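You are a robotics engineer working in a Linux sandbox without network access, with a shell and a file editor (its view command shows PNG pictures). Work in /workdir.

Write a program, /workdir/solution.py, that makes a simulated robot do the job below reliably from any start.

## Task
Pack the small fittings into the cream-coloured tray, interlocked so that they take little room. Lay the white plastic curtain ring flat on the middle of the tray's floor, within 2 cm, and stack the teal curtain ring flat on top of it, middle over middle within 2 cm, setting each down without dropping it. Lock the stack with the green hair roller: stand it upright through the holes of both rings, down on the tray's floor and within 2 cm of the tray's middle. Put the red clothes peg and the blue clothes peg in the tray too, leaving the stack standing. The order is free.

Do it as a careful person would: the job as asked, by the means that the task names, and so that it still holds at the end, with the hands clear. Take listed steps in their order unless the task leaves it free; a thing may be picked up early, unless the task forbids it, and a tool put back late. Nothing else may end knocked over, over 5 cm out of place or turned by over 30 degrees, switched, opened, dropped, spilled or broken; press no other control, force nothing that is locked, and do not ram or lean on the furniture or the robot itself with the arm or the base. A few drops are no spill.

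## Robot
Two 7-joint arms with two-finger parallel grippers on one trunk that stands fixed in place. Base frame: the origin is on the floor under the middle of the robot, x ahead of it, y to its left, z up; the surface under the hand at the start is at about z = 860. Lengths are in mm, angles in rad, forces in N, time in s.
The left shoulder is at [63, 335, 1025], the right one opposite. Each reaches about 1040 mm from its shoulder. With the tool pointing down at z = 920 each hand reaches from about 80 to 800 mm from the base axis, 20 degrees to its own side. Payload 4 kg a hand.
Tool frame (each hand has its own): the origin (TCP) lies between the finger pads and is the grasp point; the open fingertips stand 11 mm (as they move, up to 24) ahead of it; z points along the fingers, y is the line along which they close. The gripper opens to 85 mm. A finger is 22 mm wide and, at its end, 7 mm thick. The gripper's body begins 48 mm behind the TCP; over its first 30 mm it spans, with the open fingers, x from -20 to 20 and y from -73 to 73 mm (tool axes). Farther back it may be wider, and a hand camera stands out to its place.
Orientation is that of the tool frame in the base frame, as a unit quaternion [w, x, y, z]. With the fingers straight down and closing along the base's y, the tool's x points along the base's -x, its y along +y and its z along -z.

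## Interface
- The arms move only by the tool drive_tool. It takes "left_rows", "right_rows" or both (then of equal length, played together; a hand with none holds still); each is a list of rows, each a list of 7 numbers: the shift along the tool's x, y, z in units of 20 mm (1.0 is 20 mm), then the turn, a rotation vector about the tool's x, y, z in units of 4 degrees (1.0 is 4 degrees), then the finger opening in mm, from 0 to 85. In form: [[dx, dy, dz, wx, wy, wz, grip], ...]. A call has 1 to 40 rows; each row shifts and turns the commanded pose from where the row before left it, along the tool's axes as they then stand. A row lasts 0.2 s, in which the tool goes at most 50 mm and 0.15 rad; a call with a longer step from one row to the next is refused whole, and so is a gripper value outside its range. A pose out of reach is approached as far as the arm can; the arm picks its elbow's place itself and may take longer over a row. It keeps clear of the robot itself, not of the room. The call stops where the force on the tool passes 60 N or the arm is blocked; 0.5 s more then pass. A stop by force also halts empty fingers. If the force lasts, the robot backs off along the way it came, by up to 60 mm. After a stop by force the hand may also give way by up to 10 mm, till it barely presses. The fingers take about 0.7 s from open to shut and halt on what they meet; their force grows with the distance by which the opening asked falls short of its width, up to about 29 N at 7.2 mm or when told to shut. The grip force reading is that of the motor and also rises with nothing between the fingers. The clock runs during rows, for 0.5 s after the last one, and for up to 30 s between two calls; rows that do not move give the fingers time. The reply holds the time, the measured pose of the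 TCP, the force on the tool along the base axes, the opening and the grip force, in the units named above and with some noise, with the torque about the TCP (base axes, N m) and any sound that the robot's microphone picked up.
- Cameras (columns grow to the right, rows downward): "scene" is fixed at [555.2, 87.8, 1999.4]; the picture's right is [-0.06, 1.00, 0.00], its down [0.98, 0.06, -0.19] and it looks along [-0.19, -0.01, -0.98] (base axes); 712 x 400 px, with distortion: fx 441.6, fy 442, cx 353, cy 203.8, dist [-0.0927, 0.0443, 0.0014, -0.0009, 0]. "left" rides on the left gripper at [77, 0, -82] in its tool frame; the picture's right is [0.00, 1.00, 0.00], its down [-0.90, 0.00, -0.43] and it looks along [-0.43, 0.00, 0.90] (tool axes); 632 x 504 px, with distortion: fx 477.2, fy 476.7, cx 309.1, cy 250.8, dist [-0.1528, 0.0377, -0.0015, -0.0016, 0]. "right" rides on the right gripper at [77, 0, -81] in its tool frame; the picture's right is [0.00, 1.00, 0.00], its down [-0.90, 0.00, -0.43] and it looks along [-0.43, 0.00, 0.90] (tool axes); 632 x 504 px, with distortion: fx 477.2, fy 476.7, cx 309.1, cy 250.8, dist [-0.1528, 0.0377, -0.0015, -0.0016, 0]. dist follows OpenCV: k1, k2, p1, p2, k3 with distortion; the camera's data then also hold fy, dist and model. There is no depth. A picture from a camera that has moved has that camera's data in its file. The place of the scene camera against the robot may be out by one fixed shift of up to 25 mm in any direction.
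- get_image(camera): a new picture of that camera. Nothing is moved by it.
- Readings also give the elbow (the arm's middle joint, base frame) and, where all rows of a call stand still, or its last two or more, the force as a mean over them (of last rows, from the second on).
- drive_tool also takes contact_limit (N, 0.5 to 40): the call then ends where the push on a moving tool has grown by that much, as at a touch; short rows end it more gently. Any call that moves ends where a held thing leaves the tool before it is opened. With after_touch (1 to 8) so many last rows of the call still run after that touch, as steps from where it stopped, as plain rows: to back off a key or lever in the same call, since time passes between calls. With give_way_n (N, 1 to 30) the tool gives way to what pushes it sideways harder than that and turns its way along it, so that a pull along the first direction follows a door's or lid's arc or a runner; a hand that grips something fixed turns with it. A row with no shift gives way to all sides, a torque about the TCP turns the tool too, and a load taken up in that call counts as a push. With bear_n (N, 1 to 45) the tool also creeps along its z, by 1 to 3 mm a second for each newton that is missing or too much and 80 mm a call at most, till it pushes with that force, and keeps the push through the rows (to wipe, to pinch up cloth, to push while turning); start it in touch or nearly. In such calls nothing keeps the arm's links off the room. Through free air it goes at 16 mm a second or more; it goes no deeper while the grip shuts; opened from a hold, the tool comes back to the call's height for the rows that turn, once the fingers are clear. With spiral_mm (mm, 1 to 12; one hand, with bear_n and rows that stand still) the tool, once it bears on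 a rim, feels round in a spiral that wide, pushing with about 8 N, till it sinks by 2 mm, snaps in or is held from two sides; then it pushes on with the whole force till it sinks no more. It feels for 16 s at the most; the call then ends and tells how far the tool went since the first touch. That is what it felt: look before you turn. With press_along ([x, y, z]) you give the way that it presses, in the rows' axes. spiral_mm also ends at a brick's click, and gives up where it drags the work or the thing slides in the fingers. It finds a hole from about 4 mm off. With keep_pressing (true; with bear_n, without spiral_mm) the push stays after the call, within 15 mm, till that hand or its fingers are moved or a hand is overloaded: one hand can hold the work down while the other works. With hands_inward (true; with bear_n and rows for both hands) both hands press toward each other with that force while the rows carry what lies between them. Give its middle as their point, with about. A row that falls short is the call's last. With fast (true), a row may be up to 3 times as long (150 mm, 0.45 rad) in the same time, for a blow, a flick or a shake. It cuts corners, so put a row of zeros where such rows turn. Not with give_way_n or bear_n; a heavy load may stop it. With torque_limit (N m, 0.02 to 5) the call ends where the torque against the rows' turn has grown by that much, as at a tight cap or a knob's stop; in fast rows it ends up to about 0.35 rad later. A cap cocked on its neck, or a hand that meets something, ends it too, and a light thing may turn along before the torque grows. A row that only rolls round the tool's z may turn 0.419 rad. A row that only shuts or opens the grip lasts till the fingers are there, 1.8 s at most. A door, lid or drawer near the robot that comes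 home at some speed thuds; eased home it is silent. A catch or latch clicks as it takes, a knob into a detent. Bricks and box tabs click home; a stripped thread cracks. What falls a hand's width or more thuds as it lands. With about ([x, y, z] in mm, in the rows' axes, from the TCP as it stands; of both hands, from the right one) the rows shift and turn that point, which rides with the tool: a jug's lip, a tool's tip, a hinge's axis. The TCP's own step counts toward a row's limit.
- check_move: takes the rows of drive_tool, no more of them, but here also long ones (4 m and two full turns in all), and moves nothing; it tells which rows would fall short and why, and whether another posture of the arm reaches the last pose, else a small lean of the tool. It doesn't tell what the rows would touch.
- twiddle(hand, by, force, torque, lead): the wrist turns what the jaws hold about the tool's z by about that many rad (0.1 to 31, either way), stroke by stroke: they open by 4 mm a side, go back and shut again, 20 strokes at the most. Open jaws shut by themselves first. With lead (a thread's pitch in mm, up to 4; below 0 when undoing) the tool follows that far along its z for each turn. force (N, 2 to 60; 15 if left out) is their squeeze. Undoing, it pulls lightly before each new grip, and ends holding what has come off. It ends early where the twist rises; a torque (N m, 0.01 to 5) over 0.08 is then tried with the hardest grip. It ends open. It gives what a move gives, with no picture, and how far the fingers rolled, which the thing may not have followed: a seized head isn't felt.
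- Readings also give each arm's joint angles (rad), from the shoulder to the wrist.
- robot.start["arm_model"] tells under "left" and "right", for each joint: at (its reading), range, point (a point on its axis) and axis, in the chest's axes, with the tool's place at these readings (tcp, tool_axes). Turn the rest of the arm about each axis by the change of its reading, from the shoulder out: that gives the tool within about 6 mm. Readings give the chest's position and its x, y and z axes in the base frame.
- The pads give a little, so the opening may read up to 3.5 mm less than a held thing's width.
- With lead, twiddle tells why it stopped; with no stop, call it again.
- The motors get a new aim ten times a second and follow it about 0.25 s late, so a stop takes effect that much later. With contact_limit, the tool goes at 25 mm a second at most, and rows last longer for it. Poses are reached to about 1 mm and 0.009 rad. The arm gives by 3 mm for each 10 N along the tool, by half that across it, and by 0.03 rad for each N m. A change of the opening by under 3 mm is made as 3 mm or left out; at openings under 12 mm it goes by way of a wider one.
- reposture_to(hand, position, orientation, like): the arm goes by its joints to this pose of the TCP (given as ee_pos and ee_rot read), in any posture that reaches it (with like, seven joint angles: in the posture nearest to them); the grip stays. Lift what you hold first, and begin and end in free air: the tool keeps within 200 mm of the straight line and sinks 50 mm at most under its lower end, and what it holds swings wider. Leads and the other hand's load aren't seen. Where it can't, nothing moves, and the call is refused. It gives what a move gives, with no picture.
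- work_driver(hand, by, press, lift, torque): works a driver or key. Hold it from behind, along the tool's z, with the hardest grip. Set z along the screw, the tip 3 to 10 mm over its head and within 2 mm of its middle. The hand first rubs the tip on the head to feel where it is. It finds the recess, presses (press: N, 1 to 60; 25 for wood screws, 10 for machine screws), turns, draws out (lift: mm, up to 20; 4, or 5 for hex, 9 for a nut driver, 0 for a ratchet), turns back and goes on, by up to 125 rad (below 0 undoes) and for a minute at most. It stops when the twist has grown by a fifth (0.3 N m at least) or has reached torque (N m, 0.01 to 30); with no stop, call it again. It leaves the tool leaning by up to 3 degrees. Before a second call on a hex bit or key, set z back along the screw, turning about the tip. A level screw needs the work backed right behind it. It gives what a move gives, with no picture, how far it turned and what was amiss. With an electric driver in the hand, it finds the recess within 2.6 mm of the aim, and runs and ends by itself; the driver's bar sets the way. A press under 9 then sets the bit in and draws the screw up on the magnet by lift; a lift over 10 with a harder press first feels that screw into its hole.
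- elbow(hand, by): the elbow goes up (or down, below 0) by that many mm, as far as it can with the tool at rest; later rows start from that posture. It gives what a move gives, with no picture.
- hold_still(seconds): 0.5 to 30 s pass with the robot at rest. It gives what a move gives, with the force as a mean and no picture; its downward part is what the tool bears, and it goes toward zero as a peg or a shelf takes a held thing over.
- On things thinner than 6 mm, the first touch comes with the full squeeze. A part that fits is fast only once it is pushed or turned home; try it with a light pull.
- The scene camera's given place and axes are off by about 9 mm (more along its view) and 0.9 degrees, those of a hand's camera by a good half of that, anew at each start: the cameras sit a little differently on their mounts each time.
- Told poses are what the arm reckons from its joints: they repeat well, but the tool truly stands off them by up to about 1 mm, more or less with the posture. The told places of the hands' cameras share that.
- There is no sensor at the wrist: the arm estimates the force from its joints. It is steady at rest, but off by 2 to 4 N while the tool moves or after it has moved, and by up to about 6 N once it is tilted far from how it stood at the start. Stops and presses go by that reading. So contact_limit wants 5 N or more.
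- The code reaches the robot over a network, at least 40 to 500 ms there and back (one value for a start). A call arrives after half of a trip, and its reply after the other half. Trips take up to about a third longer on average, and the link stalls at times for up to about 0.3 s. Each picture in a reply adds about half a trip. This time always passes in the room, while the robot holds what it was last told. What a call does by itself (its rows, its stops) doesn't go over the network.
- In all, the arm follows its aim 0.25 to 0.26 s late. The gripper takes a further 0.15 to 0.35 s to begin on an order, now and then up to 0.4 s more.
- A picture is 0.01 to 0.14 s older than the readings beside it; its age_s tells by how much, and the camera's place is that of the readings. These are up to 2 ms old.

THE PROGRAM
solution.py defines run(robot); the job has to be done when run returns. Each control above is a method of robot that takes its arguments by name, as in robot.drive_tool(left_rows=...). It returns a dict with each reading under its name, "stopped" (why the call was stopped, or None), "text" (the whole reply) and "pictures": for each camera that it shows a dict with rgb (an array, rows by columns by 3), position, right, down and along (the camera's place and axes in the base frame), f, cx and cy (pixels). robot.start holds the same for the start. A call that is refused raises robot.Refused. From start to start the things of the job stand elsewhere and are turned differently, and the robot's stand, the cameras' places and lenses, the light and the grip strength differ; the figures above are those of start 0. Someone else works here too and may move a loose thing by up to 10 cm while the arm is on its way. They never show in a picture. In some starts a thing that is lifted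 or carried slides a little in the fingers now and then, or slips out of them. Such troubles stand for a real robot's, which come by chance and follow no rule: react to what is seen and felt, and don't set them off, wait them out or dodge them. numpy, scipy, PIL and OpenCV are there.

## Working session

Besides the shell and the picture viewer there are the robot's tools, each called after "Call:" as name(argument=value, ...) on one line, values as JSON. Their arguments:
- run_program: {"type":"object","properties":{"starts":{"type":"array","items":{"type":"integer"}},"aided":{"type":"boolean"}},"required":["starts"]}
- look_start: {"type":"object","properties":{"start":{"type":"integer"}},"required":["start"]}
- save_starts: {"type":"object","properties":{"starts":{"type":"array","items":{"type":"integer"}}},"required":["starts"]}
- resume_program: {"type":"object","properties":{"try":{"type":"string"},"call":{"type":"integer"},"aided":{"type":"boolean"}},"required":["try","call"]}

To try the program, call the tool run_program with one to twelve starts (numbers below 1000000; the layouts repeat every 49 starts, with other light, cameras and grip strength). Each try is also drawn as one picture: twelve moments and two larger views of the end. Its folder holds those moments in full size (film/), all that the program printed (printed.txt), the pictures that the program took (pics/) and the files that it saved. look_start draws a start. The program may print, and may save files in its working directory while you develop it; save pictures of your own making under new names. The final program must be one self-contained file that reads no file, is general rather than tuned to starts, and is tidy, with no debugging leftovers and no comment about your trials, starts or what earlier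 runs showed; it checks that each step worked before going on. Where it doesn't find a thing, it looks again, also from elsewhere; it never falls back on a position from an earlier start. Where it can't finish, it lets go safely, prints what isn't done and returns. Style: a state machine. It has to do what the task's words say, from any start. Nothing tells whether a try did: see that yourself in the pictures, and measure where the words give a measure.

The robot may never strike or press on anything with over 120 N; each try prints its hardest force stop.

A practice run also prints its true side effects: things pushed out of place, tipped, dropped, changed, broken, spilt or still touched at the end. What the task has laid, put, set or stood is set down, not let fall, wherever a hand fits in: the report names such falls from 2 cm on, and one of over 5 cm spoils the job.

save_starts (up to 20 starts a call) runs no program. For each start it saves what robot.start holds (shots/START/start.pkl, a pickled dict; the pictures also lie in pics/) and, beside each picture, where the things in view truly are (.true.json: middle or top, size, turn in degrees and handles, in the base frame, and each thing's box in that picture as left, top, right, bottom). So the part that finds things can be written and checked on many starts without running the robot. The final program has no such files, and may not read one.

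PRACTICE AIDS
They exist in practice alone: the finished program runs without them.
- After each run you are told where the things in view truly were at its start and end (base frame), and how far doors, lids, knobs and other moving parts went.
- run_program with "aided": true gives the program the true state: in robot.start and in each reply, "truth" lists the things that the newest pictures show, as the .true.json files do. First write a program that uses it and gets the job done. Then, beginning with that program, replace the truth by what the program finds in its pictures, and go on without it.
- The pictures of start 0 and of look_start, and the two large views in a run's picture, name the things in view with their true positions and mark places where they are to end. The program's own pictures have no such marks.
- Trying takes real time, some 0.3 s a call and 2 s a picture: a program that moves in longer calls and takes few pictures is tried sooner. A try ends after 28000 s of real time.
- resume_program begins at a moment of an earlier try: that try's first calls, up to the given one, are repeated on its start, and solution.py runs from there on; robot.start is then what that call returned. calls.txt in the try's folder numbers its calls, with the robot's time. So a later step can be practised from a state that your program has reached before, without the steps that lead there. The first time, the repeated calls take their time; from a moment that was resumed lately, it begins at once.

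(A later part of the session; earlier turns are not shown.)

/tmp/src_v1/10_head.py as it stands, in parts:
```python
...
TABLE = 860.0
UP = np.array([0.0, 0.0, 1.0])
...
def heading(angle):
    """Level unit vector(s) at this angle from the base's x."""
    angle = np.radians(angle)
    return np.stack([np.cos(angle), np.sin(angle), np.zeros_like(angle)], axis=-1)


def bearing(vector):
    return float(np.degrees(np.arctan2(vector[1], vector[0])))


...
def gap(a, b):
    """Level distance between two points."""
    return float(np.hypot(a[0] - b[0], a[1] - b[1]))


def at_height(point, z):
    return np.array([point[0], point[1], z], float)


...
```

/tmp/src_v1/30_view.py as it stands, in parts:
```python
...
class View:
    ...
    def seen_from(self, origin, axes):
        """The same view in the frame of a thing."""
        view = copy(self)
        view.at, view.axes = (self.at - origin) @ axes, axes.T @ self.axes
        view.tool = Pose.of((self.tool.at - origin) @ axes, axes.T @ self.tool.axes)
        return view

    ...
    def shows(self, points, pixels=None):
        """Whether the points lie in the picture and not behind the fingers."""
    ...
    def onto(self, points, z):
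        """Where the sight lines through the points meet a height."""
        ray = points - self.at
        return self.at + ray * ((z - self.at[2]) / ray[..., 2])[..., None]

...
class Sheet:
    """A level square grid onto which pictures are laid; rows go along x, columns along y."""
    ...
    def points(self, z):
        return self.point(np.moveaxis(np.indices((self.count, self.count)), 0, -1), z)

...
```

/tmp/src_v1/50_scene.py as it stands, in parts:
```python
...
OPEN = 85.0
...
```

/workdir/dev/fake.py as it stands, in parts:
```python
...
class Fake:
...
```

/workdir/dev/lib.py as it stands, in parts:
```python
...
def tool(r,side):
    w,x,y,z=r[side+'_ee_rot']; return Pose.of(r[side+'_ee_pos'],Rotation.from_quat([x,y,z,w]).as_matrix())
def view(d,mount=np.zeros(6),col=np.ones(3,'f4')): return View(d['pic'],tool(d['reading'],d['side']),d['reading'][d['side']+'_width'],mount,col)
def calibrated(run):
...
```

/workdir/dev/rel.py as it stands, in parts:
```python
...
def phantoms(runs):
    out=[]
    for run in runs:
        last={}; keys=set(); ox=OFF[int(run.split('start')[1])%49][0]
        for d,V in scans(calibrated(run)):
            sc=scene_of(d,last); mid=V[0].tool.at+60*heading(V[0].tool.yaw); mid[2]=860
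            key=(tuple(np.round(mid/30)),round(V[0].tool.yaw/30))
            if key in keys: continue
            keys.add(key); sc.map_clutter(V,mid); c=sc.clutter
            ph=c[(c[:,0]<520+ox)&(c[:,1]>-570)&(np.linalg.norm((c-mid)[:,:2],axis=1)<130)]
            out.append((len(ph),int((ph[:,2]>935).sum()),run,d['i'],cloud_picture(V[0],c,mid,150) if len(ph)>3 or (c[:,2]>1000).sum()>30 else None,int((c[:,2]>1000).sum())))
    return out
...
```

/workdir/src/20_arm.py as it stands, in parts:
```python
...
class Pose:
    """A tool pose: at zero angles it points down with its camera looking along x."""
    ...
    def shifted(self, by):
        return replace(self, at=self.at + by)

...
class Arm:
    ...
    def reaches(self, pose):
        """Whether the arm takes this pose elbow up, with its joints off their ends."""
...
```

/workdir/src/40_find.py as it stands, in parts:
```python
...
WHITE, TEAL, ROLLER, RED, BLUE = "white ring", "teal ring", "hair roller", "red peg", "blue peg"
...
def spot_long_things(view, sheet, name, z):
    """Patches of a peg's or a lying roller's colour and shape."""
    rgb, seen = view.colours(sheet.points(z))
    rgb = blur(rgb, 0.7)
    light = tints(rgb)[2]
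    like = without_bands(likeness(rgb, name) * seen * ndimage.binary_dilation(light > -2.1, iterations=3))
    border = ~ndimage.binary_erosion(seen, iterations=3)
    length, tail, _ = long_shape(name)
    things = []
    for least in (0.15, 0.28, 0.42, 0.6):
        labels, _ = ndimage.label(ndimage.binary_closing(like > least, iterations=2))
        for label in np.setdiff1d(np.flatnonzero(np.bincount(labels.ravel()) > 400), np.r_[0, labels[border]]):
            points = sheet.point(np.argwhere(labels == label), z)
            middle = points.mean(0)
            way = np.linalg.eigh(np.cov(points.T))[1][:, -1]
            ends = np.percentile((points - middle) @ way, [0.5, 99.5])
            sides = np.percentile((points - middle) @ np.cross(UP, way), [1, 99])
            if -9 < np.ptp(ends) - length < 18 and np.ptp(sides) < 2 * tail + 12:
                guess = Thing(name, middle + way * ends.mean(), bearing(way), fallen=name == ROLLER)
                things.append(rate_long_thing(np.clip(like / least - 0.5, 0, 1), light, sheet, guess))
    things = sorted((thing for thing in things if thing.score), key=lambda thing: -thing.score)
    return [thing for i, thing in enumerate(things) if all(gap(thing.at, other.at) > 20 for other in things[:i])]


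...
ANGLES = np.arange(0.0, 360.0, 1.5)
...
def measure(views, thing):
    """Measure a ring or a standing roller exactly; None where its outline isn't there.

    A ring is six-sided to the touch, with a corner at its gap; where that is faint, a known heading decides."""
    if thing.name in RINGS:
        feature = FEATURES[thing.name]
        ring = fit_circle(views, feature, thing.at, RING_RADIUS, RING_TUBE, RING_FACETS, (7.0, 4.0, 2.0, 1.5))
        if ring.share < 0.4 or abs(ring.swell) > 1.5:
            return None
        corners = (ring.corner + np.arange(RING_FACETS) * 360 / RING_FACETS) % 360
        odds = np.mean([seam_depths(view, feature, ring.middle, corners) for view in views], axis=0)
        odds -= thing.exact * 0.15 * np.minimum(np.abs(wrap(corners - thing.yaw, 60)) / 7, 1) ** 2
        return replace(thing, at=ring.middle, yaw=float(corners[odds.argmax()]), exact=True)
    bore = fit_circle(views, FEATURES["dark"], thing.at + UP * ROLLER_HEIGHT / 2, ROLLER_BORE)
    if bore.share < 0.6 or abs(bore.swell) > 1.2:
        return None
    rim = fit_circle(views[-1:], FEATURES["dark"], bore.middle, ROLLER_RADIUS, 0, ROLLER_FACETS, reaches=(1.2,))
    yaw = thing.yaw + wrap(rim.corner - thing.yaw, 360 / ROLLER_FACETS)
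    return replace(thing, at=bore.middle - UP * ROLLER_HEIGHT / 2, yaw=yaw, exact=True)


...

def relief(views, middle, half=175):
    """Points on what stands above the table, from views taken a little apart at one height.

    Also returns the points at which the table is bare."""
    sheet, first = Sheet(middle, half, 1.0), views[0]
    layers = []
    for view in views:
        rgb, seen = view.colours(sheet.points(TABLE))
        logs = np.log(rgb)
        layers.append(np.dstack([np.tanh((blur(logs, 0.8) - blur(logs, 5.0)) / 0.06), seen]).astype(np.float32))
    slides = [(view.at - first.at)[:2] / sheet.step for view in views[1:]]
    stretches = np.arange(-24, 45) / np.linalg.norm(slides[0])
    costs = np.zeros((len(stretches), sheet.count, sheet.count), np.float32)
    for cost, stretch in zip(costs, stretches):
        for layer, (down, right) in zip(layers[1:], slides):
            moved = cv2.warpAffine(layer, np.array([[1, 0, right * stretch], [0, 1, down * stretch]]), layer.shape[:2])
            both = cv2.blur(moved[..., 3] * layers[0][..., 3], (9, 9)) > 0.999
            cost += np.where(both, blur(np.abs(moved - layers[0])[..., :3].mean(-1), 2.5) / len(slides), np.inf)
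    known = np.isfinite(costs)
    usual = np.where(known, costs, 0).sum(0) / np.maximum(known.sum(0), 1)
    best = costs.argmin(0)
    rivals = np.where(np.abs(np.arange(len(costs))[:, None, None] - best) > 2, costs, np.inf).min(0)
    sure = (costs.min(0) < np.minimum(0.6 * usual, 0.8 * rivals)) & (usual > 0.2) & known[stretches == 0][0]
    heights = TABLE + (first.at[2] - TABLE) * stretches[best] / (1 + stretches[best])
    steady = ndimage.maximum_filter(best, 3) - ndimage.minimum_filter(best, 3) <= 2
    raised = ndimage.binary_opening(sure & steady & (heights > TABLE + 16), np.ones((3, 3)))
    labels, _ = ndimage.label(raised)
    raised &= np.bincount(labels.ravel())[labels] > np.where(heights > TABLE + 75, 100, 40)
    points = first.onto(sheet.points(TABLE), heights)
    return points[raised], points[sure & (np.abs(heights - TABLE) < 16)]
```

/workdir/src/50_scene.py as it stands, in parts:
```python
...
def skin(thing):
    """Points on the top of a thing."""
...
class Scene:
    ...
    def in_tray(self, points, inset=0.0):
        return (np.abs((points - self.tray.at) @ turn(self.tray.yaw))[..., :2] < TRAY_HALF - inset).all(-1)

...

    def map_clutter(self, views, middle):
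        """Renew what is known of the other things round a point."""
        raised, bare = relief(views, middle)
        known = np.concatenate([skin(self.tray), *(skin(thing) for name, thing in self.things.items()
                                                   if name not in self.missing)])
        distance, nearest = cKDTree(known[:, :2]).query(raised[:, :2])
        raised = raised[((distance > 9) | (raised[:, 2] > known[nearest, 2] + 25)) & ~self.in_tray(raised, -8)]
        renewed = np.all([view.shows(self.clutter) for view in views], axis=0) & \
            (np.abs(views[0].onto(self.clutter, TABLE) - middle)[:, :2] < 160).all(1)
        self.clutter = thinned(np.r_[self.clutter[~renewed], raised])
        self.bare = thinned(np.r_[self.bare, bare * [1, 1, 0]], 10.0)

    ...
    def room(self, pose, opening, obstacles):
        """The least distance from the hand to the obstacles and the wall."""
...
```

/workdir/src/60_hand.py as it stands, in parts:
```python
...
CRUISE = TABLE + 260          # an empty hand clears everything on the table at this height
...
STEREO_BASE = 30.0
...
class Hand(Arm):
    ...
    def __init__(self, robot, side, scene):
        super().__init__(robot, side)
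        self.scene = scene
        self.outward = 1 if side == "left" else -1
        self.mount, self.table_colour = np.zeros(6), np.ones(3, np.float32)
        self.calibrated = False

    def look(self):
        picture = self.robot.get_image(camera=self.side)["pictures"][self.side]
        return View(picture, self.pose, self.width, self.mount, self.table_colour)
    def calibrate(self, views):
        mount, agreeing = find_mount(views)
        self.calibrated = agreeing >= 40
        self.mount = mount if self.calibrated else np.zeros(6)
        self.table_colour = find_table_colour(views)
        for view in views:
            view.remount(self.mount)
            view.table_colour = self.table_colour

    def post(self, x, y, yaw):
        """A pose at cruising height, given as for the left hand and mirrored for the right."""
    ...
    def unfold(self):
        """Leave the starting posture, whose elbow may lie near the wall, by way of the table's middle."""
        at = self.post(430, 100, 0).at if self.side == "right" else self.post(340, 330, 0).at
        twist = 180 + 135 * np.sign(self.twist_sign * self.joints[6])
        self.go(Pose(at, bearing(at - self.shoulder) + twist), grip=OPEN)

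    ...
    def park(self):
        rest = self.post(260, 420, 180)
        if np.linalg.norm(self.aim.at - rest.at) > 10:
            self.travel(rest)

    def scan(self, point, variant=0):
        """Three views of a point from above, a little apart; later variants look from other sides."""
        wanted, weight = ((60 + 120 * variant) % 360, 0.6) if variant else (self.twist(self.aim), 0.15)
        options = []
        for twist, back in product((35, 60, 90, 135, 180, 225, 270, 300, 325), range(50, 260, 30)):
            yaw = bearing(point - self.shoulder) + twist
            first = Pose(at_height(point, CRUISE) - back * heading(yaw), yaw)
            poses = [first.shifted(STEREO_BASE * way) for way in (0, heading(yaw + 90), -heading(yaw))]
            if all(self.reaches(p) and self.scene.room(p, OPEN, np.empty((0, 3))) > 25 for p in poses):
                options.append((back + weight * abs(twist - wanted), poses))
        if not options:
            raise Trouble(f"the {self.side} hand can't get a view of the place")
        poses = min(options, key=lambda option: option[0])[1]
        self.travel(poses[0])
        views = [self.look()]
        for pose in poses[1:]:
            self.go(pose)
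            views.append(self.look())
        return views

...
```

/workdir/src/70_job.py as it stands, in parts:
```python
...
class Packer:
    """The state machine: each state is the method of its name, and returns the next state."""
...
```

View /workdir/view/a.png

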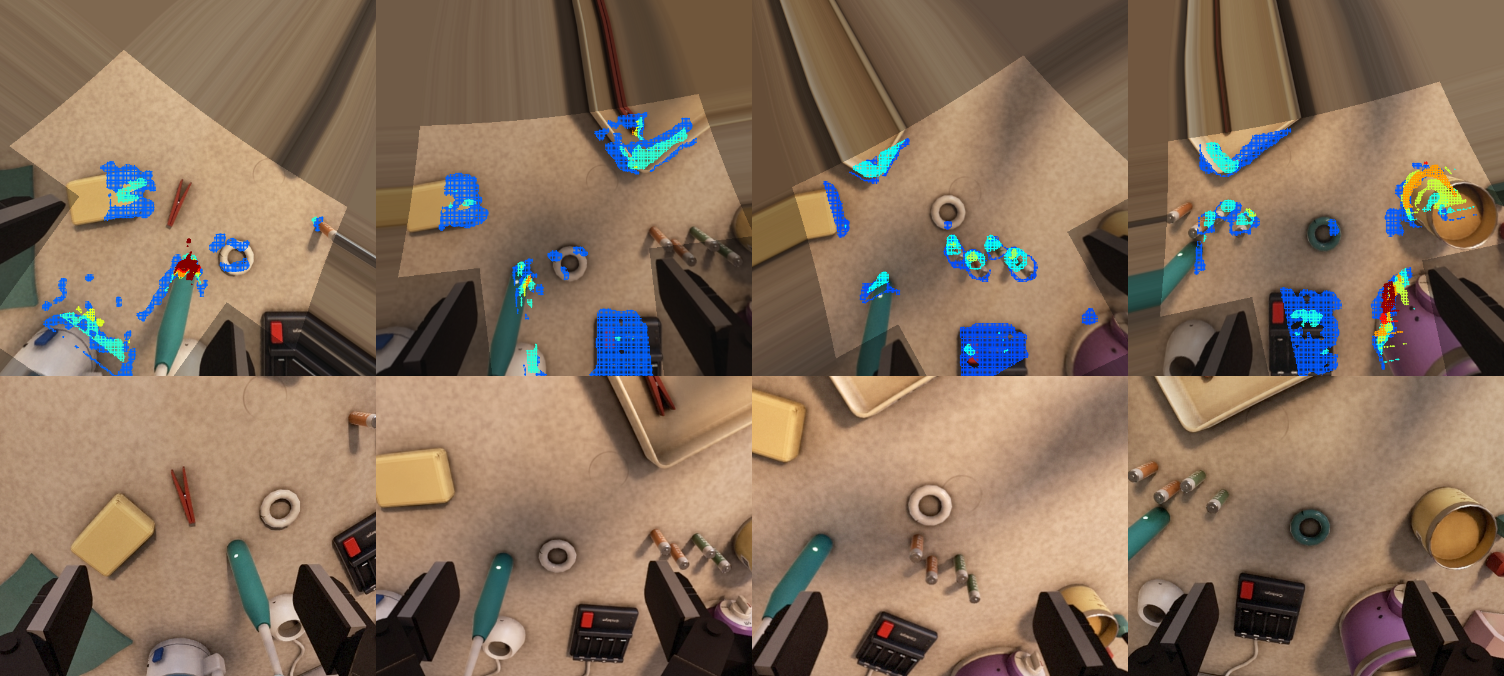

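```bash
cd /workdir; python3 - <<'EOF'
p='src/40_find.py'; s=open(p).read()
s=s.replace("def relief(views, middle, half=175):","def relief(views, sheet):")
s=s.replace("    sheet, first = Sheet(middle, half, 1.0), views[0]\n    layers = []\n","    first, layers = views[0], []\n")
s=s.replace("stretches = np.arange(-24, 45) / np.linalg.norm(slides[0])","stretches = np.arange(-24 // sheet.step, 45 // sheet.step) / np.linalg.norm(slides[0])")
old=s[s.index("    raised &= np.bincount(labels.ravel())"):]
new='''    points = first.onto(sheet.points(TABLE), heights)
    solid = points[raised & (np.bincount(labels.ravel())[labels] > 40)]
    borne = cKDTree(solid[solid[:, 2] < TABLE + 60, :2]).query(solid[:, :2])[0] < 15
    return solid[borne | (solid[:, 2] < TABLE + 80)], points[sure & (np.abs(heights - TABLE) < 16)]
'''
s=s.replace(old,new)
s=s.replace("    for least in (0.15, 0.28, 0.42, 0.6):","    for least in (0.42, 0.6) if name == ROLLER else (0.15, 0.28, 0.42, 0.6):")
s=s.replace("if ring.share < 0.4 or abs(ring.swell) > 1.5:","if ring.share < 0.4 or not -2.2 < ring.swell < 1.5:")
open(p,'w').write(s)

p='src/50_scene.py'; s=open(p).read()
old=s[s.index("    def map_clutter("):s.index("        renewed = np.all(")]
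new='''    def map_clutter(self, views, middle):
        """Renew what is known of the other things round a point; what rises out of sight counts as tall."""
        raised, bare = relief(views, Sheet(middle, 175, 1.0))
        wide, _ = relief(views, Sheet(middle, 340, 2.0))
        cut_off = ~np.all([view.shows(wide + UP * 20) for view in views], axis=0)
        tall = self.unknown(wide[wide[:, 2] > TABLE + np.where(cut_off, 42, 100)])
        raised = np.r_[self.unknown(raised), tall, tall * [1, 1, 0] + UP * (TABLE + 105)]
'''
s=s.replace(old,new)
s=s.replace("    def map_clutter(",'''    def unknown(self, points):
        """Those of the points that are no part of the tray or of a fitting."""
        known = np.concatenate([skin(self.tray), *(skin(thing) for name, thing in self.things.items()
                                                   if name not in self.missing)])
        distance, nearest = cKDTree(known[:, :2]).query(points[:, :2])
        return points[((distance > 15) | (points[:, 2] > known[nearest, 2] + 30)) & ~self.in_tray(points, -8)]

    def map_clutter(''')
open(p,'w').write(s)

p='src/60_hand.py'; s=open(p).read()
old=s[s.index('    def scan(self'):s.index('        if not options:')]
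new='''    def scan(self, point, variant=0):
        """Three views of a point and of what stands round it; later variants look from other sides."""
        wanted, weight = ((60 + 120 * variant) % 360, 0.6) if variant else (self.twist(self.aim), 0.15)
        round_about = np.concatenate([at_height(point, z) + 120 * heading(ANGLES[::8]) for z in (TABLE, TABLE + 70)])
        options = []
        for twist, back, pitch in product((35, 60, 90, 135, 180, 225, 270, 300, 325), range(50, 230, 30), (0, -20)):
            yaw = bearing(point - self.shoulder) + twist
            first = Pose(at_height(point, CRUISE) - back * heading(yaw), yaw, pitch)
            poses = [first.shifted(STEREO_BASE * way) for way in (0, heading(yaw + 90), -heading(yaw))]
            if all(self.reaches(p) and self.scene.room(p, OPEN, np.empty((0, 3))) > 25 for p in poses):
                seen = np.all([self.eye.shows((round_about - p.at) @ p.axes) for p in poses], axis=0).mean()
                options.append((0.5 * back - pitch - 200 * seen + weight * abs(twist - wanted), poses))
'''
s=s.replace(old,new)
s=s.replace('''        self.calibrated = False

''','''        self.calibrated = False
        self.eye = None                     # a view in the tool's frame, to tell what a pose would show

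''')
s=s.replace('''            view.table_colour = self.table_colour
''','''            view.table_colour = self.table_colour
        self.eye = views[0].seen_from(views[0].tool.at, views[0].tool.axes)
''')
open(p,'w').write(s)
EOF
sed -i "s/ph=c\[(c\[:,0\]<520+ox)&(c\[:,1\]>-570)&(np.linalg.norm((c-mid)\[:,:2\],axis=1)<130)\]/ph=c[(c[:,0]<520+ox)\&(c[:,1]>-570)]/; s/(c\[:,2\]>1000)/(c[:,2]>960)/g; s/cloud_picture(V\[0\],c,mid,150)/cv2.resize(cloud_picture(V[0],c,mid,230),(301,301))/" dev/rel.py; time dev/py dev/rel.py
cat > dev/t.py <<'EOF'
from fake import *
R=Fake(4); P=Packer(R); sc=P.scene; sc.wall=-589.
for h in P.hands: h.unfold(); h.park()
v=calibrated('013_start4')[0]['view']; h=P.hands[1]; h.eye=v.seen_from(v.tool.at,v.tool.axes); h.look=lambda:h.aim
for p in ((261,-287),(400,-130),(579,22),(679,-2),(700,-100),(450,-540),(330,-530),(600,-450)):
    for var in (0,1,2):
        p=at_height(p,866); a=h.scan(p,var)[0]; ra=np.concatenate([at_height(p,z)+120*heading(ANGLES[::8]) for z in (860,930)])
        print(p[:2],var,round(h.twist(a)),round(gap(a.at,p)),round(a.pitch),round(h.eye.shows((ra-a.at)@a.axes).mean(),2),end=' | ')
    print()
EOF
dev/py dev/t.py
```

```text
68 [(351, 168), (125, 98), (112, 56), (62, 62), (233, 0), (175, 0), (161, 0), (135, 0), (88, 13), (104, 4), (40, 20), (62, 7), (82, 0), (82, 0), (79, 0), (75, 0), (72, 0), (70, 0), (39, 10), (63, 0), (55, 0), (52, 0), (51, 0), (46, 0), (41, 0), (40, 0), (37, 0), (36, 0), (34, 0), (33, 0)] 2347
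[ 261. -287.] 0 217 50 0 1.0 | [ 261. -287.] 1 180 50 0 1.0 | [ 261. -287.] 2 287 50 0 1.0 | 
[ 400. -130.] 0 263 50 0 1.0 | [ 400. -130.] 1 180 50 0 1.0 | [ 400. -130.] 2 293 50 0 1.0 | 
[579.  22.] 0 320 80 0 1.0 | [579.  22.] 1 38 50 0 1.0 | [579.  22.] 2 320 80 0 1.0 | 
[679.  -2.] 0 319 110 -20 0.97 | [679.  -2.] 1 41 110 -20 0.97 | [679.  -2.] 2 319 110 -20 0.97 | 
[ 700. -100.] 0 319 110 -20 0.97 | [ 700. -100.] 1 69 110 -20 0.97 | [ 700. -100.] 2 319 110 -20 0.97 | 
[ 450. -540.] 0 290 80 0 1.0 | [ 450. -540.] 1 290 80 0 1.0 | [ 450. -540.] 2 290 80 0 1.0 | 
[ 330. -530.] 0 287 80 0 1.0 | [ 330. -530.] 1 287 80 0 1.0 | [ 330. -530.] 2 287 80 0 1.0 | 
[ 600. -450.] 0 295 50 0 1.0 | [ 600. -450.] 1 265 50 0 1.0 | [ 600. -450.] 2 295 50 0 1.0 | 
real	2m21.496s
user	1m53.898s
sys	0m16.549s
```

View /workdir/view/a.png

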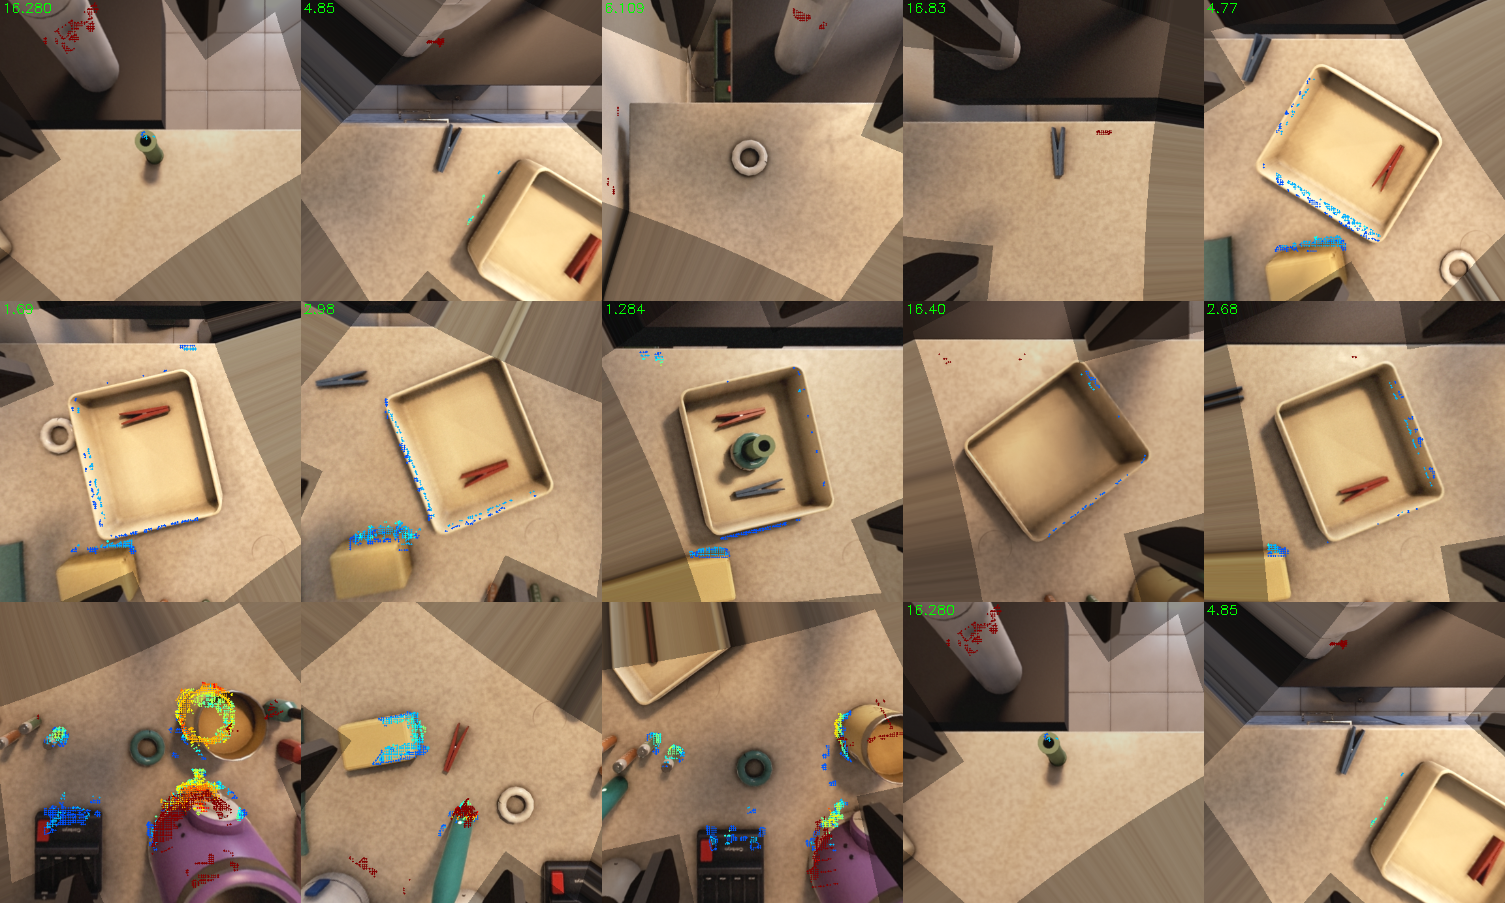

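```bash
cd /workdir && ls && ls src dev runs && wc -l src/* && cat dev/build.sh
```

```text
__pycache__
dev
pics
runs
shots
solution.py
src
start0
view
dev:
base.py
build.sh
cam.py
collect.py
crops.py
data.py
dbg.sh
fake.py
idtest.py
ik.py
lg.py
lib.py
mont.py
mounts.pkl
pegset.py
py
rec.py
rel.py
replay.py
sets.py
summ.py
t.py
white.py

runs:
003_start0
004_start0
005_start0
006_start0
007_start0
008_start12
008_start6
009_start12
010_start12
010_start15
010_start18
010_start23
010_start25
010_start8
011_start0
011_start25
012_start0
012_start12
012_start25
012_start6
013_start1
013_start16
013_start2
013_start3
013_start4
013_start6
014_start3

src:
10_head.py
20_arm.py
30_view.py
40_find.py
50_scene.py
60_hand.py
70_job.py
   56 src/10_head.py
  191 src/20_arm.py
  162 src/30_view.py
  382 src/40_find.py
  153 src/50_scene.py
  219 src/60_hand.py
  554 src/70_job.py
 1717 total
#!/bin/bash
cd /workdir; cat src/*.py > solution.py
[ "$1" = rec ] && cat dev/rec.py >> solution.py
[ -n "$2" ] && cat "$2" >> solution.py
python3 -m py_compile solution.py && wc -l solution.py
```

```bash
cd /workdir && cat src/10_head.py src/20_arm.py src/30_view.py
```

```text
"""Pack two curtain rings, a hair roller and two clothes pegs into a tray.

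The pegs go to the two ends of the tray first, then the rings are stacked in its
middle and the roller is stood through them.  Everything is found with the hand
cameras.  Lengths are in mm and angles in degrees, in the robot's base frame.
"""
from copy import copy
from dataclasses import dataclass, replace
from enum import Enum, auto
from functools import cached_property
from itertools import combinations, product

import cv2
import numpy as np
from scipy import ndimage
from scipy.optimize import least_squares, minimize
from scipy.spatial import cKDTree
from scipy.spatial.transform import Rotation

TABLE = 860.0
UP = np.array([0.0, 0.0, 1.0])


class Trouble(Exception):
    """A step did not work out; the state machine looks again and starts it anew."""


def heading(angle):
    """Level unit vector(s) at this angle from the base's x."""
    angle = np.radians(angle)
    return np.stack([np.cos(angle), np.sin(angle), np.zeros_like(angle)], axis=-1)


def bearing(vector):
    return float(np.degrees(np.arctan2(vector[1], vector[0])))


def wrap(angle, period=360.0):
    return (angle + period / 2) % period - period / 2


def gap(a, b):
    """Level distance between two points."""
    return float(np.hypot(a[0] - b[0], a[1] - b[1]))


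def at_height(point, z):
    return np.array([point[0], point[1], z], float)


def unit(vectors):
    return vectors / np.linalg.norm(vectors, axis=-1, keepdims=True)


def turn(yaw, pitch=0.0, roll=0.0):
    return Rotation.from_euler("ZYX", [yaw, pitch, roll], degrees=True).as_matrix()


# ---------------------------------------------------------------- moving the arms

TOOL_DOWN = np.diag([-1.0, 1.0, -1.0])
UPPER_ARM, FOREARM, WRIST_TO_TCP = 421.0, 314.0, 310.0
TWIST_MARGIN = 25.0
ROW_TURN = 8.0
TOUCH = 6.0
OPEN = 85.0


@dataclass(frozen=True)
class Pose:
    """A tool pose: at zero angles it points down with its camera looking along x."""
    at: np.ndarray
    yaw: float
    pitch: float = 0.0
    roll: float = 0.0

    @cached_property
    def axes(self):
        return turn(self.yaw, self.pitch, self.roll) @ TOOL_DOWN

    @staticmethod
    def of(at, axes):
        angles = Rotation.from_matrix(axes @ TOOL_DOWN).as_euler("ZYX", degrees=True)
        return Pose(np.array(at, float), *map(float, angles))

    def shifted(self, by):
        return replace(self, at=self.at + by)

    def raised_to(self, z):
        return replace(self, at=at_height(self.at, z))


def tip_lead(opening):
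    """How far the fingertips, which swing on a linkage, stand ahead of the TCP."""
    link = 57.15
    return 24.3 - link + np.sqrt(link ** 2 - (opening / 2 - 5.1) ** 2)


class Arm:
    """One arm with its gripper; keeps track of the pose that it was last told."""

    def __init__(self, robot, side):
        self.robot, self.side = robot, side
        self.reading = robot.start
        model = robot.start["arm_model"][side]
        self.shoulder = np.add(robot.start["chest position"], model["point"][1])
        self.twist_sign = -np.sign(np.dot(model["axis"][6], model["tool_axes"][2]))
        self.swing_sign = np.sign(model["axis"][0][2])
        self.joint_ends = np.array(model["range"])[:, 1]
        self.model = (np.array(model["at"]), np.add(robot.start["chest position"], model["point"] + [model["tcp"]]),
                      unit(np.array(model["axis"] + model["tool_axes"], float)))
        self.aim = self.pose
        self.grip = OPEN

    @property
    def pose(self):
        w, x, y, z = self.reading[self.side + "_ee_rot"]
        return Pose.of(self.reading[self.side + "_ee_pos"], Rotation.from_quat([x, y, z, w]).as_matrix())

    @property
    def width(self):
        return self.reading[self.side + "_width"]

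    @property
    def joints(self):
        return np.array(self.reading[self.side + "_joint angles"])

    def twist(self, pose):
        """The hand's yaw against the arm's direction; the last joint ends at 0 and 360."""
        return (pose.yaw - bearing(pose.at - self.shoulder)) % 360

    def reaches(self, pose):
        """Whether the arm takes this pose elbow up, with its joints off their ends."""
        x, _, z = pose.axes.T
        line = pose.at - WRIST_TO_TCP * z - self.shoulder
        length = np.linalg.norm(line)
        if not 265 < length < UPPER_ARM + FOREARM - 15:
            return False
        along = (UPPER_ARM ** 2 - FOREARM ** 2 + length ** 2) / (2 * length)
        across = unit(np.cross(np.cross(line, UP), line))
        forearm = unit(line * (1 - along / length) - across * np.sqrt(UPPER_ARM ** 2 - along ** 2))
        end_stop = unit(z * (forearm @ z) - forearm)
        return (0.3 < np.arccos(forearm @ z) < 1.95
                and x @ end_stop < np.cos(np.radians(TWIST_MARGIN))
                and TWIST_MARGIN <= self.twist(pose) <= 360 - TWIST_MARGIN)

    def chain(self, joints):
        """Points on the joints' axes with the TCP last, and those axes with the tool's three last."""
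        rest, points, axes = map(np.copy, self.model)
        for j, angle in enumerate(joints - rest):
            spin = cv2.Rodrigues(axes[j] * angle)[0].T
            points[j + 1:] = points[j] + (points[j + 1:] - points[j]) @ spin
            axes[j + 1:] = axes[j + 1:] @ spin
        return points, axes

    def course(self, joints, poses, locked=()):
        """The postures in which the arm takes these poses; it moves its joints as little as it can."""
        postures = []
        for pose in poses:
            points, axes = self.chain(joints)
            rates = np.c_[np.cross(axes[:7], points[7] - points[:7]), axes[:7]]
            rates[list(locked)] = 0
            error = np.r_[pose.at - points[7], Rotation.from_matrix(pose.axes @ axes[7:]).as_rotvec()]
            joints = joints + error @ np.linalg.pinv(rates)
            postures.append(joints)
        return np.array(postures)

    def path(self, start, goal, step, twist=None):
        """Poses along a straight line, turning the way that the last joint allows."""
        first = self.twist(start) if twist is None else twist
        last = self.twist(goal)
        if abs(wrap(goal.yaw - start.yaw)) < 1 and gap(start.at, goal.at) < 1:
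            last = first + wrap(last - first)
        count = max(1, int(np.ceil(np.linalg.norm(goal.at - start.at) / step)))
        while True:
            poses = [start]
            for s in np.arange(1, count + 1) / count:
                at = start.at + s * (goal.at - start.at)
                poses.append(Pose(at, bearing(at - self.shoulder) + first + s * (last - first),
                                  start.pitch + s * (goal.pitch - start.pitch),
                                  start.roll + s * (goal.roll - start.roll)))
            turns = np.diff([(p.yaw, p.pitch, p.roll) for p in poses], axis=0)
            if abs(last - first) / count < 30 and np.abs(wrap(turns)).sum(axis=1).max() < ROW_TURN:
                return poses[1:]
            count += 1

    def way_to(self, goal, step=40.0):
        joint = 180 + self.twist_sign * np.degrees(self.joints[6])
        return self.path(self.aim, goal, step, joint + wrap(self.twist(self.aim) - joint))

    def go(self, goal, step=40.0, grip=None, touch=None):
        """Move straight to a pose.  With touch (N), return whether a touch ended the move."""
        if grip is not None:
            self.grip = float(grip)
        poses = self.way_to(goal, step)
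        return any(self.follow(poses[first:first + 40], touch) for first in range(0, len(poses), 40))

    def follow(self, poses, touch):
        start, rows = self.aim, []
        for before, after in zip([start] + poses, poses):
            shift = before.axes.T @ (after.at - before.at) / 20
            spin = Rotation.from_matrix(before.axes.T @ after.axes).as_rotvec(degrees=True) / 4
            rows.append([*shift.tolist(), *spin.tolist(), self.grip])
        self.drive(rows, **({"contact_limit": touch} if touch else {}))
        here, goal, stopped = self.pose, poses[-1], self.reading["stopped"]
        if stopped and touch and "as much as was asked" in stopped:
            line = unit(goal.at - start.at)
            self.aim = replace(goal, at=start.at + line * ((here.at - start.at) @ line))
            return True
        slant = Rotation.from_matrix(here.axes @ goal.axes.T).as_rotvec(degrees=True)
        if stopped or np.linalg.norm(here.at - goal.at) > 5 or np.linalg.norm(slant) > 3:
            self.aim = here
            raise Trouble(stopped or f"the {self.side} arm fell short of its aim")
        # Over long moves the readings correct what drift there is in the told pose.
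        trust = 0.3 if np.linalg.norm(goal.at - start.at) > 25 and not touch else 0.0
        self.aim = Pose.of(goal.at + trust * (here.at - goal.at),
                           Rotation.from_rotvec(trust * slant, degrees=True).as_matrix() @ goal.axes)
        return False

    def drive(self, rows, **options):
        try:
            self.reading = self.robot.drive_tool(**{self.side + "_rows": rows}, **options)
        except self.robot.Refused as refusal:
            raise Trouble(f"a move was refused: {refusal}") from refusal

    def swivelled(self, angle):
        """The posture with the tool where it is and the third joint, which swings the elbow, at this angle."""
        joints = self.joints
        joints[[0, 2, 4]] = self.swing_sign * np.radians(bearing(self.aim.at - self.shoulder)) + angle, angle, 0.0
        joints[6] = self.twist_sign * np.radians(self.twist(self.aim) - 180)
        return self.course(joints, [self.aim] * 6, locked=[2])[-1]

    def take_posture(self, joints):
        """Swing the elbow over; the tool strays a little meanwhile, so this needs free air."""
        try:
            if abs(self.joints[2]) > 1.0:
                self.reading = self.robot.elbow(hand=self.side, by=80)
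            self.reading = self.robot.reposture_to(
                hand=self.side, position=self.aim.at.tolist(), like=joints.tolist(),
                orientation=Rotation.from_matrix(self.aim.axes).as_quat()[[3, 0, 1, 2]].tolist())
        except self.robot.Refused:
            return

        self.grip = float(opening)
        self.drive([[0.0] * 6 + [self.grip]] * 2)
        return self.width


# ---------------------------------------------------------------- the hand cameras

class View:
    """A hand camera's picture, with the camera's place and the part that the fingers leave free."""

    def __init__(self, picture, tool, opening, mount, table_colour):
        self.rgb = np.asarray(picture["rgb"], np.float32) + 8
        self.table_colour = table_colour
        self.focal = np.array([picture["f"], picture.get("fy", picture["f"])])
        self.middle = np.array([picture["cx"], picture["cy"]])
        self.dist = np.array(picture.get("dist", np.zeros(5)), float)
        self.told_at = np.array(picture["position"], float)
        self.told_axes = Rotation.from_matrix(
            np.array([picture["right"], picture["down"], picture["along"]]).T).as_matrix()
        self.tool, self.opening = tool, opening
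        self.remount(mount)

    def remount(self, mount):
        """Correct the told place by a shift (mm) and a turn (degrees) in the camera's axes."""
        self.at = self.told_at + self.told_axes @ mount[:3]
        self.axes = self.told_axes @ Rotation.from_rotvec(mount[3:], degrees=True).as_matrix()

    def seen_from(self, origin, axes):
        """The same view in the frame of a thing."""
        view = copy(self)
        view.at, view.axes = (self.at - origin) @ axes, axes.T @ self.axes
        view.tool = Pose.of((self.tool.at - origin) @ axes, axes.T @ self.tool.axes)
        return view

    def pixels(self, points):
        local = (points - self.at) @ self.axes
        depth = np.maximum(local[..., 2], 1.0)
        x, y = np.clip(local[..., 0] / depth, -1.2, 1.2), np.clip(local[..., 1] / depth, -1.2, 1.2)
        k1, k2, p1, p2, k3 = self.dist
        r = x * x + y * y
        bulge = 1 + r * (k1 + r * (k2 + r * k3))
        return self.middle + self.focal * np.stack([x * bulge + 2 * p1 * x * y + p2 * (r + 2 * x * x),
                                                    y * bulge + 2 * p2 * x * y + p1 * (r + 2 * y * y)], -1)

    def shows(self, points, pixels=None):
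        """Whether the points lie in the picture and not behind the fingers."""
        pixels = self.pixels(points) if pixels is None else pixels
        inside = ((pixels > 2) & (pixels < np.array(self.rgb.shape[1::-1]) - 3)).all(-1)
        camera = (self.at - self.tool.at) @ self.tool.axes
        ray = (points - self.at) @ self.tool.axes
        at_tips = camera + ray * ((tip_lead(self.opening) + 3 - camera[2]) / np.maximum(ray[..., 2:], 1e-6))
        return inside & ((at_tips[..., 0] > 13) | (np.abs(at_tips[..., 1]) < self.opening / 2 - 2))

    def colours(self, points):
        """The colours toward a 2-d array of points, as multiples of the table's, and where they are valid."""
        pixels = self.pixels(points)
        rgb = cv2.remap(self.rgb, pixels.astype(np.float32), None, cv2.INTER_LINEAR,
                        borderMode=cv2.BORDER_REPLICATE)
        return rgb / self.table_colour, self.shows(points, pixels)

    def onto(self, points, z):
        """Where the sight lines through the points meet a height."""
        ray = points - self.at
        return self.at + ray * ((z - self.at[2]) / ray[..., 2])[..., None]

    def spot(self, z=TABLE):
        """The middle of what the picture shows at a height."""
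        return self.onto(self.at + self.axes @ [0.0, -0.18, 1.0], z)


class Sheet:
    """A level square grid onto which pictures are laid; rows go along x, columns along y."""

    def __init__(self, middle, half, step):
        self.step, self.count = step, 2 * int(half / step) + 1
        self.corner = np.array(middle[:2], float) - step * (self.count // 2)

    def points(self, z):
        return self.point(np.moveaxis(np.indices((self.count, self.count)), 0, -1), z)

    def point(self, cells, z):
        level = self.corner + self.step * np.asarray(cells, float)
        return np.concatenate([level, np.full(level.shape[:-1] + (1,), z)], -1)

    def cells(self, points):
        return (points[..., :2] - self.corner) / self.step


def blur(image, sigma):
    return cv2.GaussianBlur(image, (0, 0), sigma)


def grain(rgb, fine=0.8, coarse=4.0):
    """The fine pattern of a surface, freed from light and shade."""
    light = np.log(rgb.mean(-1))
    return np.clip(blur(light, fine) - blur(light, coarse), -0.05, 0.05)


def peak(scores):
    """The place of a score map's top, finer than a cell, or None where it is on the border."""
    cell = np.array(np.unravel_index(np.argmax(scores), scores.shape))
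    if (cell == 0).any() or (cell == np.array(scores.shape) - 1).any():
        return None
    around = scores[cell[0] - 1:cell[0] + 2, cell[1] - 1:cell[1] + 2]
    return cell + [(a - c) / (2 * (a - 2 * b + c) - 1e-9) for a, b, c in (around[:, 1], around[1])]


def matching_spots(first, second, slack, patch=18):
    """Pairs of table points at which two views show the same bit of the table's grain."""
    sheet = Sheet((first.spot() + second.spot()) / 2, 260, 1.0)
    (one, seen_one), (two, seen_two) = (v.colours(sheet.points(TABLE)) for v in (first, second))
    one, two = grain(one), grain(two)
    wide = patch + slack
    both = ndimage.minimum_filter(seen_one, 2 * patch + 1, mode="constant") & \
        ndimage.minimum_filter(seen_two, 2 * wide + 1, mode="constant")
    pairs = []
    for i, j in np.argwhere(both[::24, ::24]) * 24:
        if min(i, j) < wide or max(i, j) >= sheet.count - wide:
            continue
        scores = cv2.matchTemplate(two[i - wide:i + wide + 1, j - wide:j + wide + 1],
                                   one[i - patch:i + patch + 1, j - patch:j + patch + 1], cv2.TM_CCOEFF_NORMED)
        top = peak(scores)
        if top is not None and scores.max() > 0.45:
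            pairs.append(sheet.point([(i, j), top - slack + (i, j)], TABLE))
    return np.reshape(pairs, (-1, 2, 3))


def find_mount(views):
    """How a camera truly sits on its hand: so that all its views agree on the table's grain.

    Returns the correction and how many matches bear it out."""
    mount, agreeing = np.zeros(6), 0
    for slack in (22, 5):
        sights = []
        for i, j in combinations(range(len(views)), 2):
            pairs = matching_spots(views[i], views[j], slack)
            sights.append([(k, (pairs[:, n] - views[k].at) @ views[k].axes) for n, k in enumerate((i, j))])

        def misfit(unknown):
            sway = unknown[6:].reshape(-1, 3)
            for view in views:
                view.remount(unknown[:6])
            met = [[views[k].onto(views[k].at + rays @ views[k].axes.T, TABLE) + sway[k] * [1, 1, 0]
                    for k, rays in sight] for sight in sights]
            shrinking = (views[0].at[2] - TABLE) / (views[0].told_at[2] - TABLE)
            apart = np.concatenate([(a - b)[:, :2] for a, b in met]) / shrinking
            return np.r_[apart.ravel(), unknown[:3] / 30, unknown[3:6] / 3, sway.ravel() / 3]

        unknown = np.r_[mount, np.zeros(3 * len(views))]
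        for scale in (3.0, 0.3):
            unknown = least_squares(misfit, unknown, loss="cauchy", f_scale=scale, max_nfev=30).x
        apart = misfit(unknown)[:-len(unknown)].reshape(-1, 2)
        mount, agreeing = unknown[:6], int((np.linalg.norm(apart, axis=1) < 0.6).sum())
    return mount, agreeing


def find_table_colour(views):
    """The colour that most of the table has in a camera's pictures."""
    seen = []
    for view in views:
        rgb, valid = view.colours(Sheet(view.spot(), 130, 4.0).points(TABLE))
        seen.append(rgb[valid] * view.table_colour)
    logs = np.log(np.concatenate(seen))
    light = logs.mean(-1, keepdims=True)
    return np.exp(np.median(logs - light, axis=0) + np.median(light)).astype(np.float32)
```

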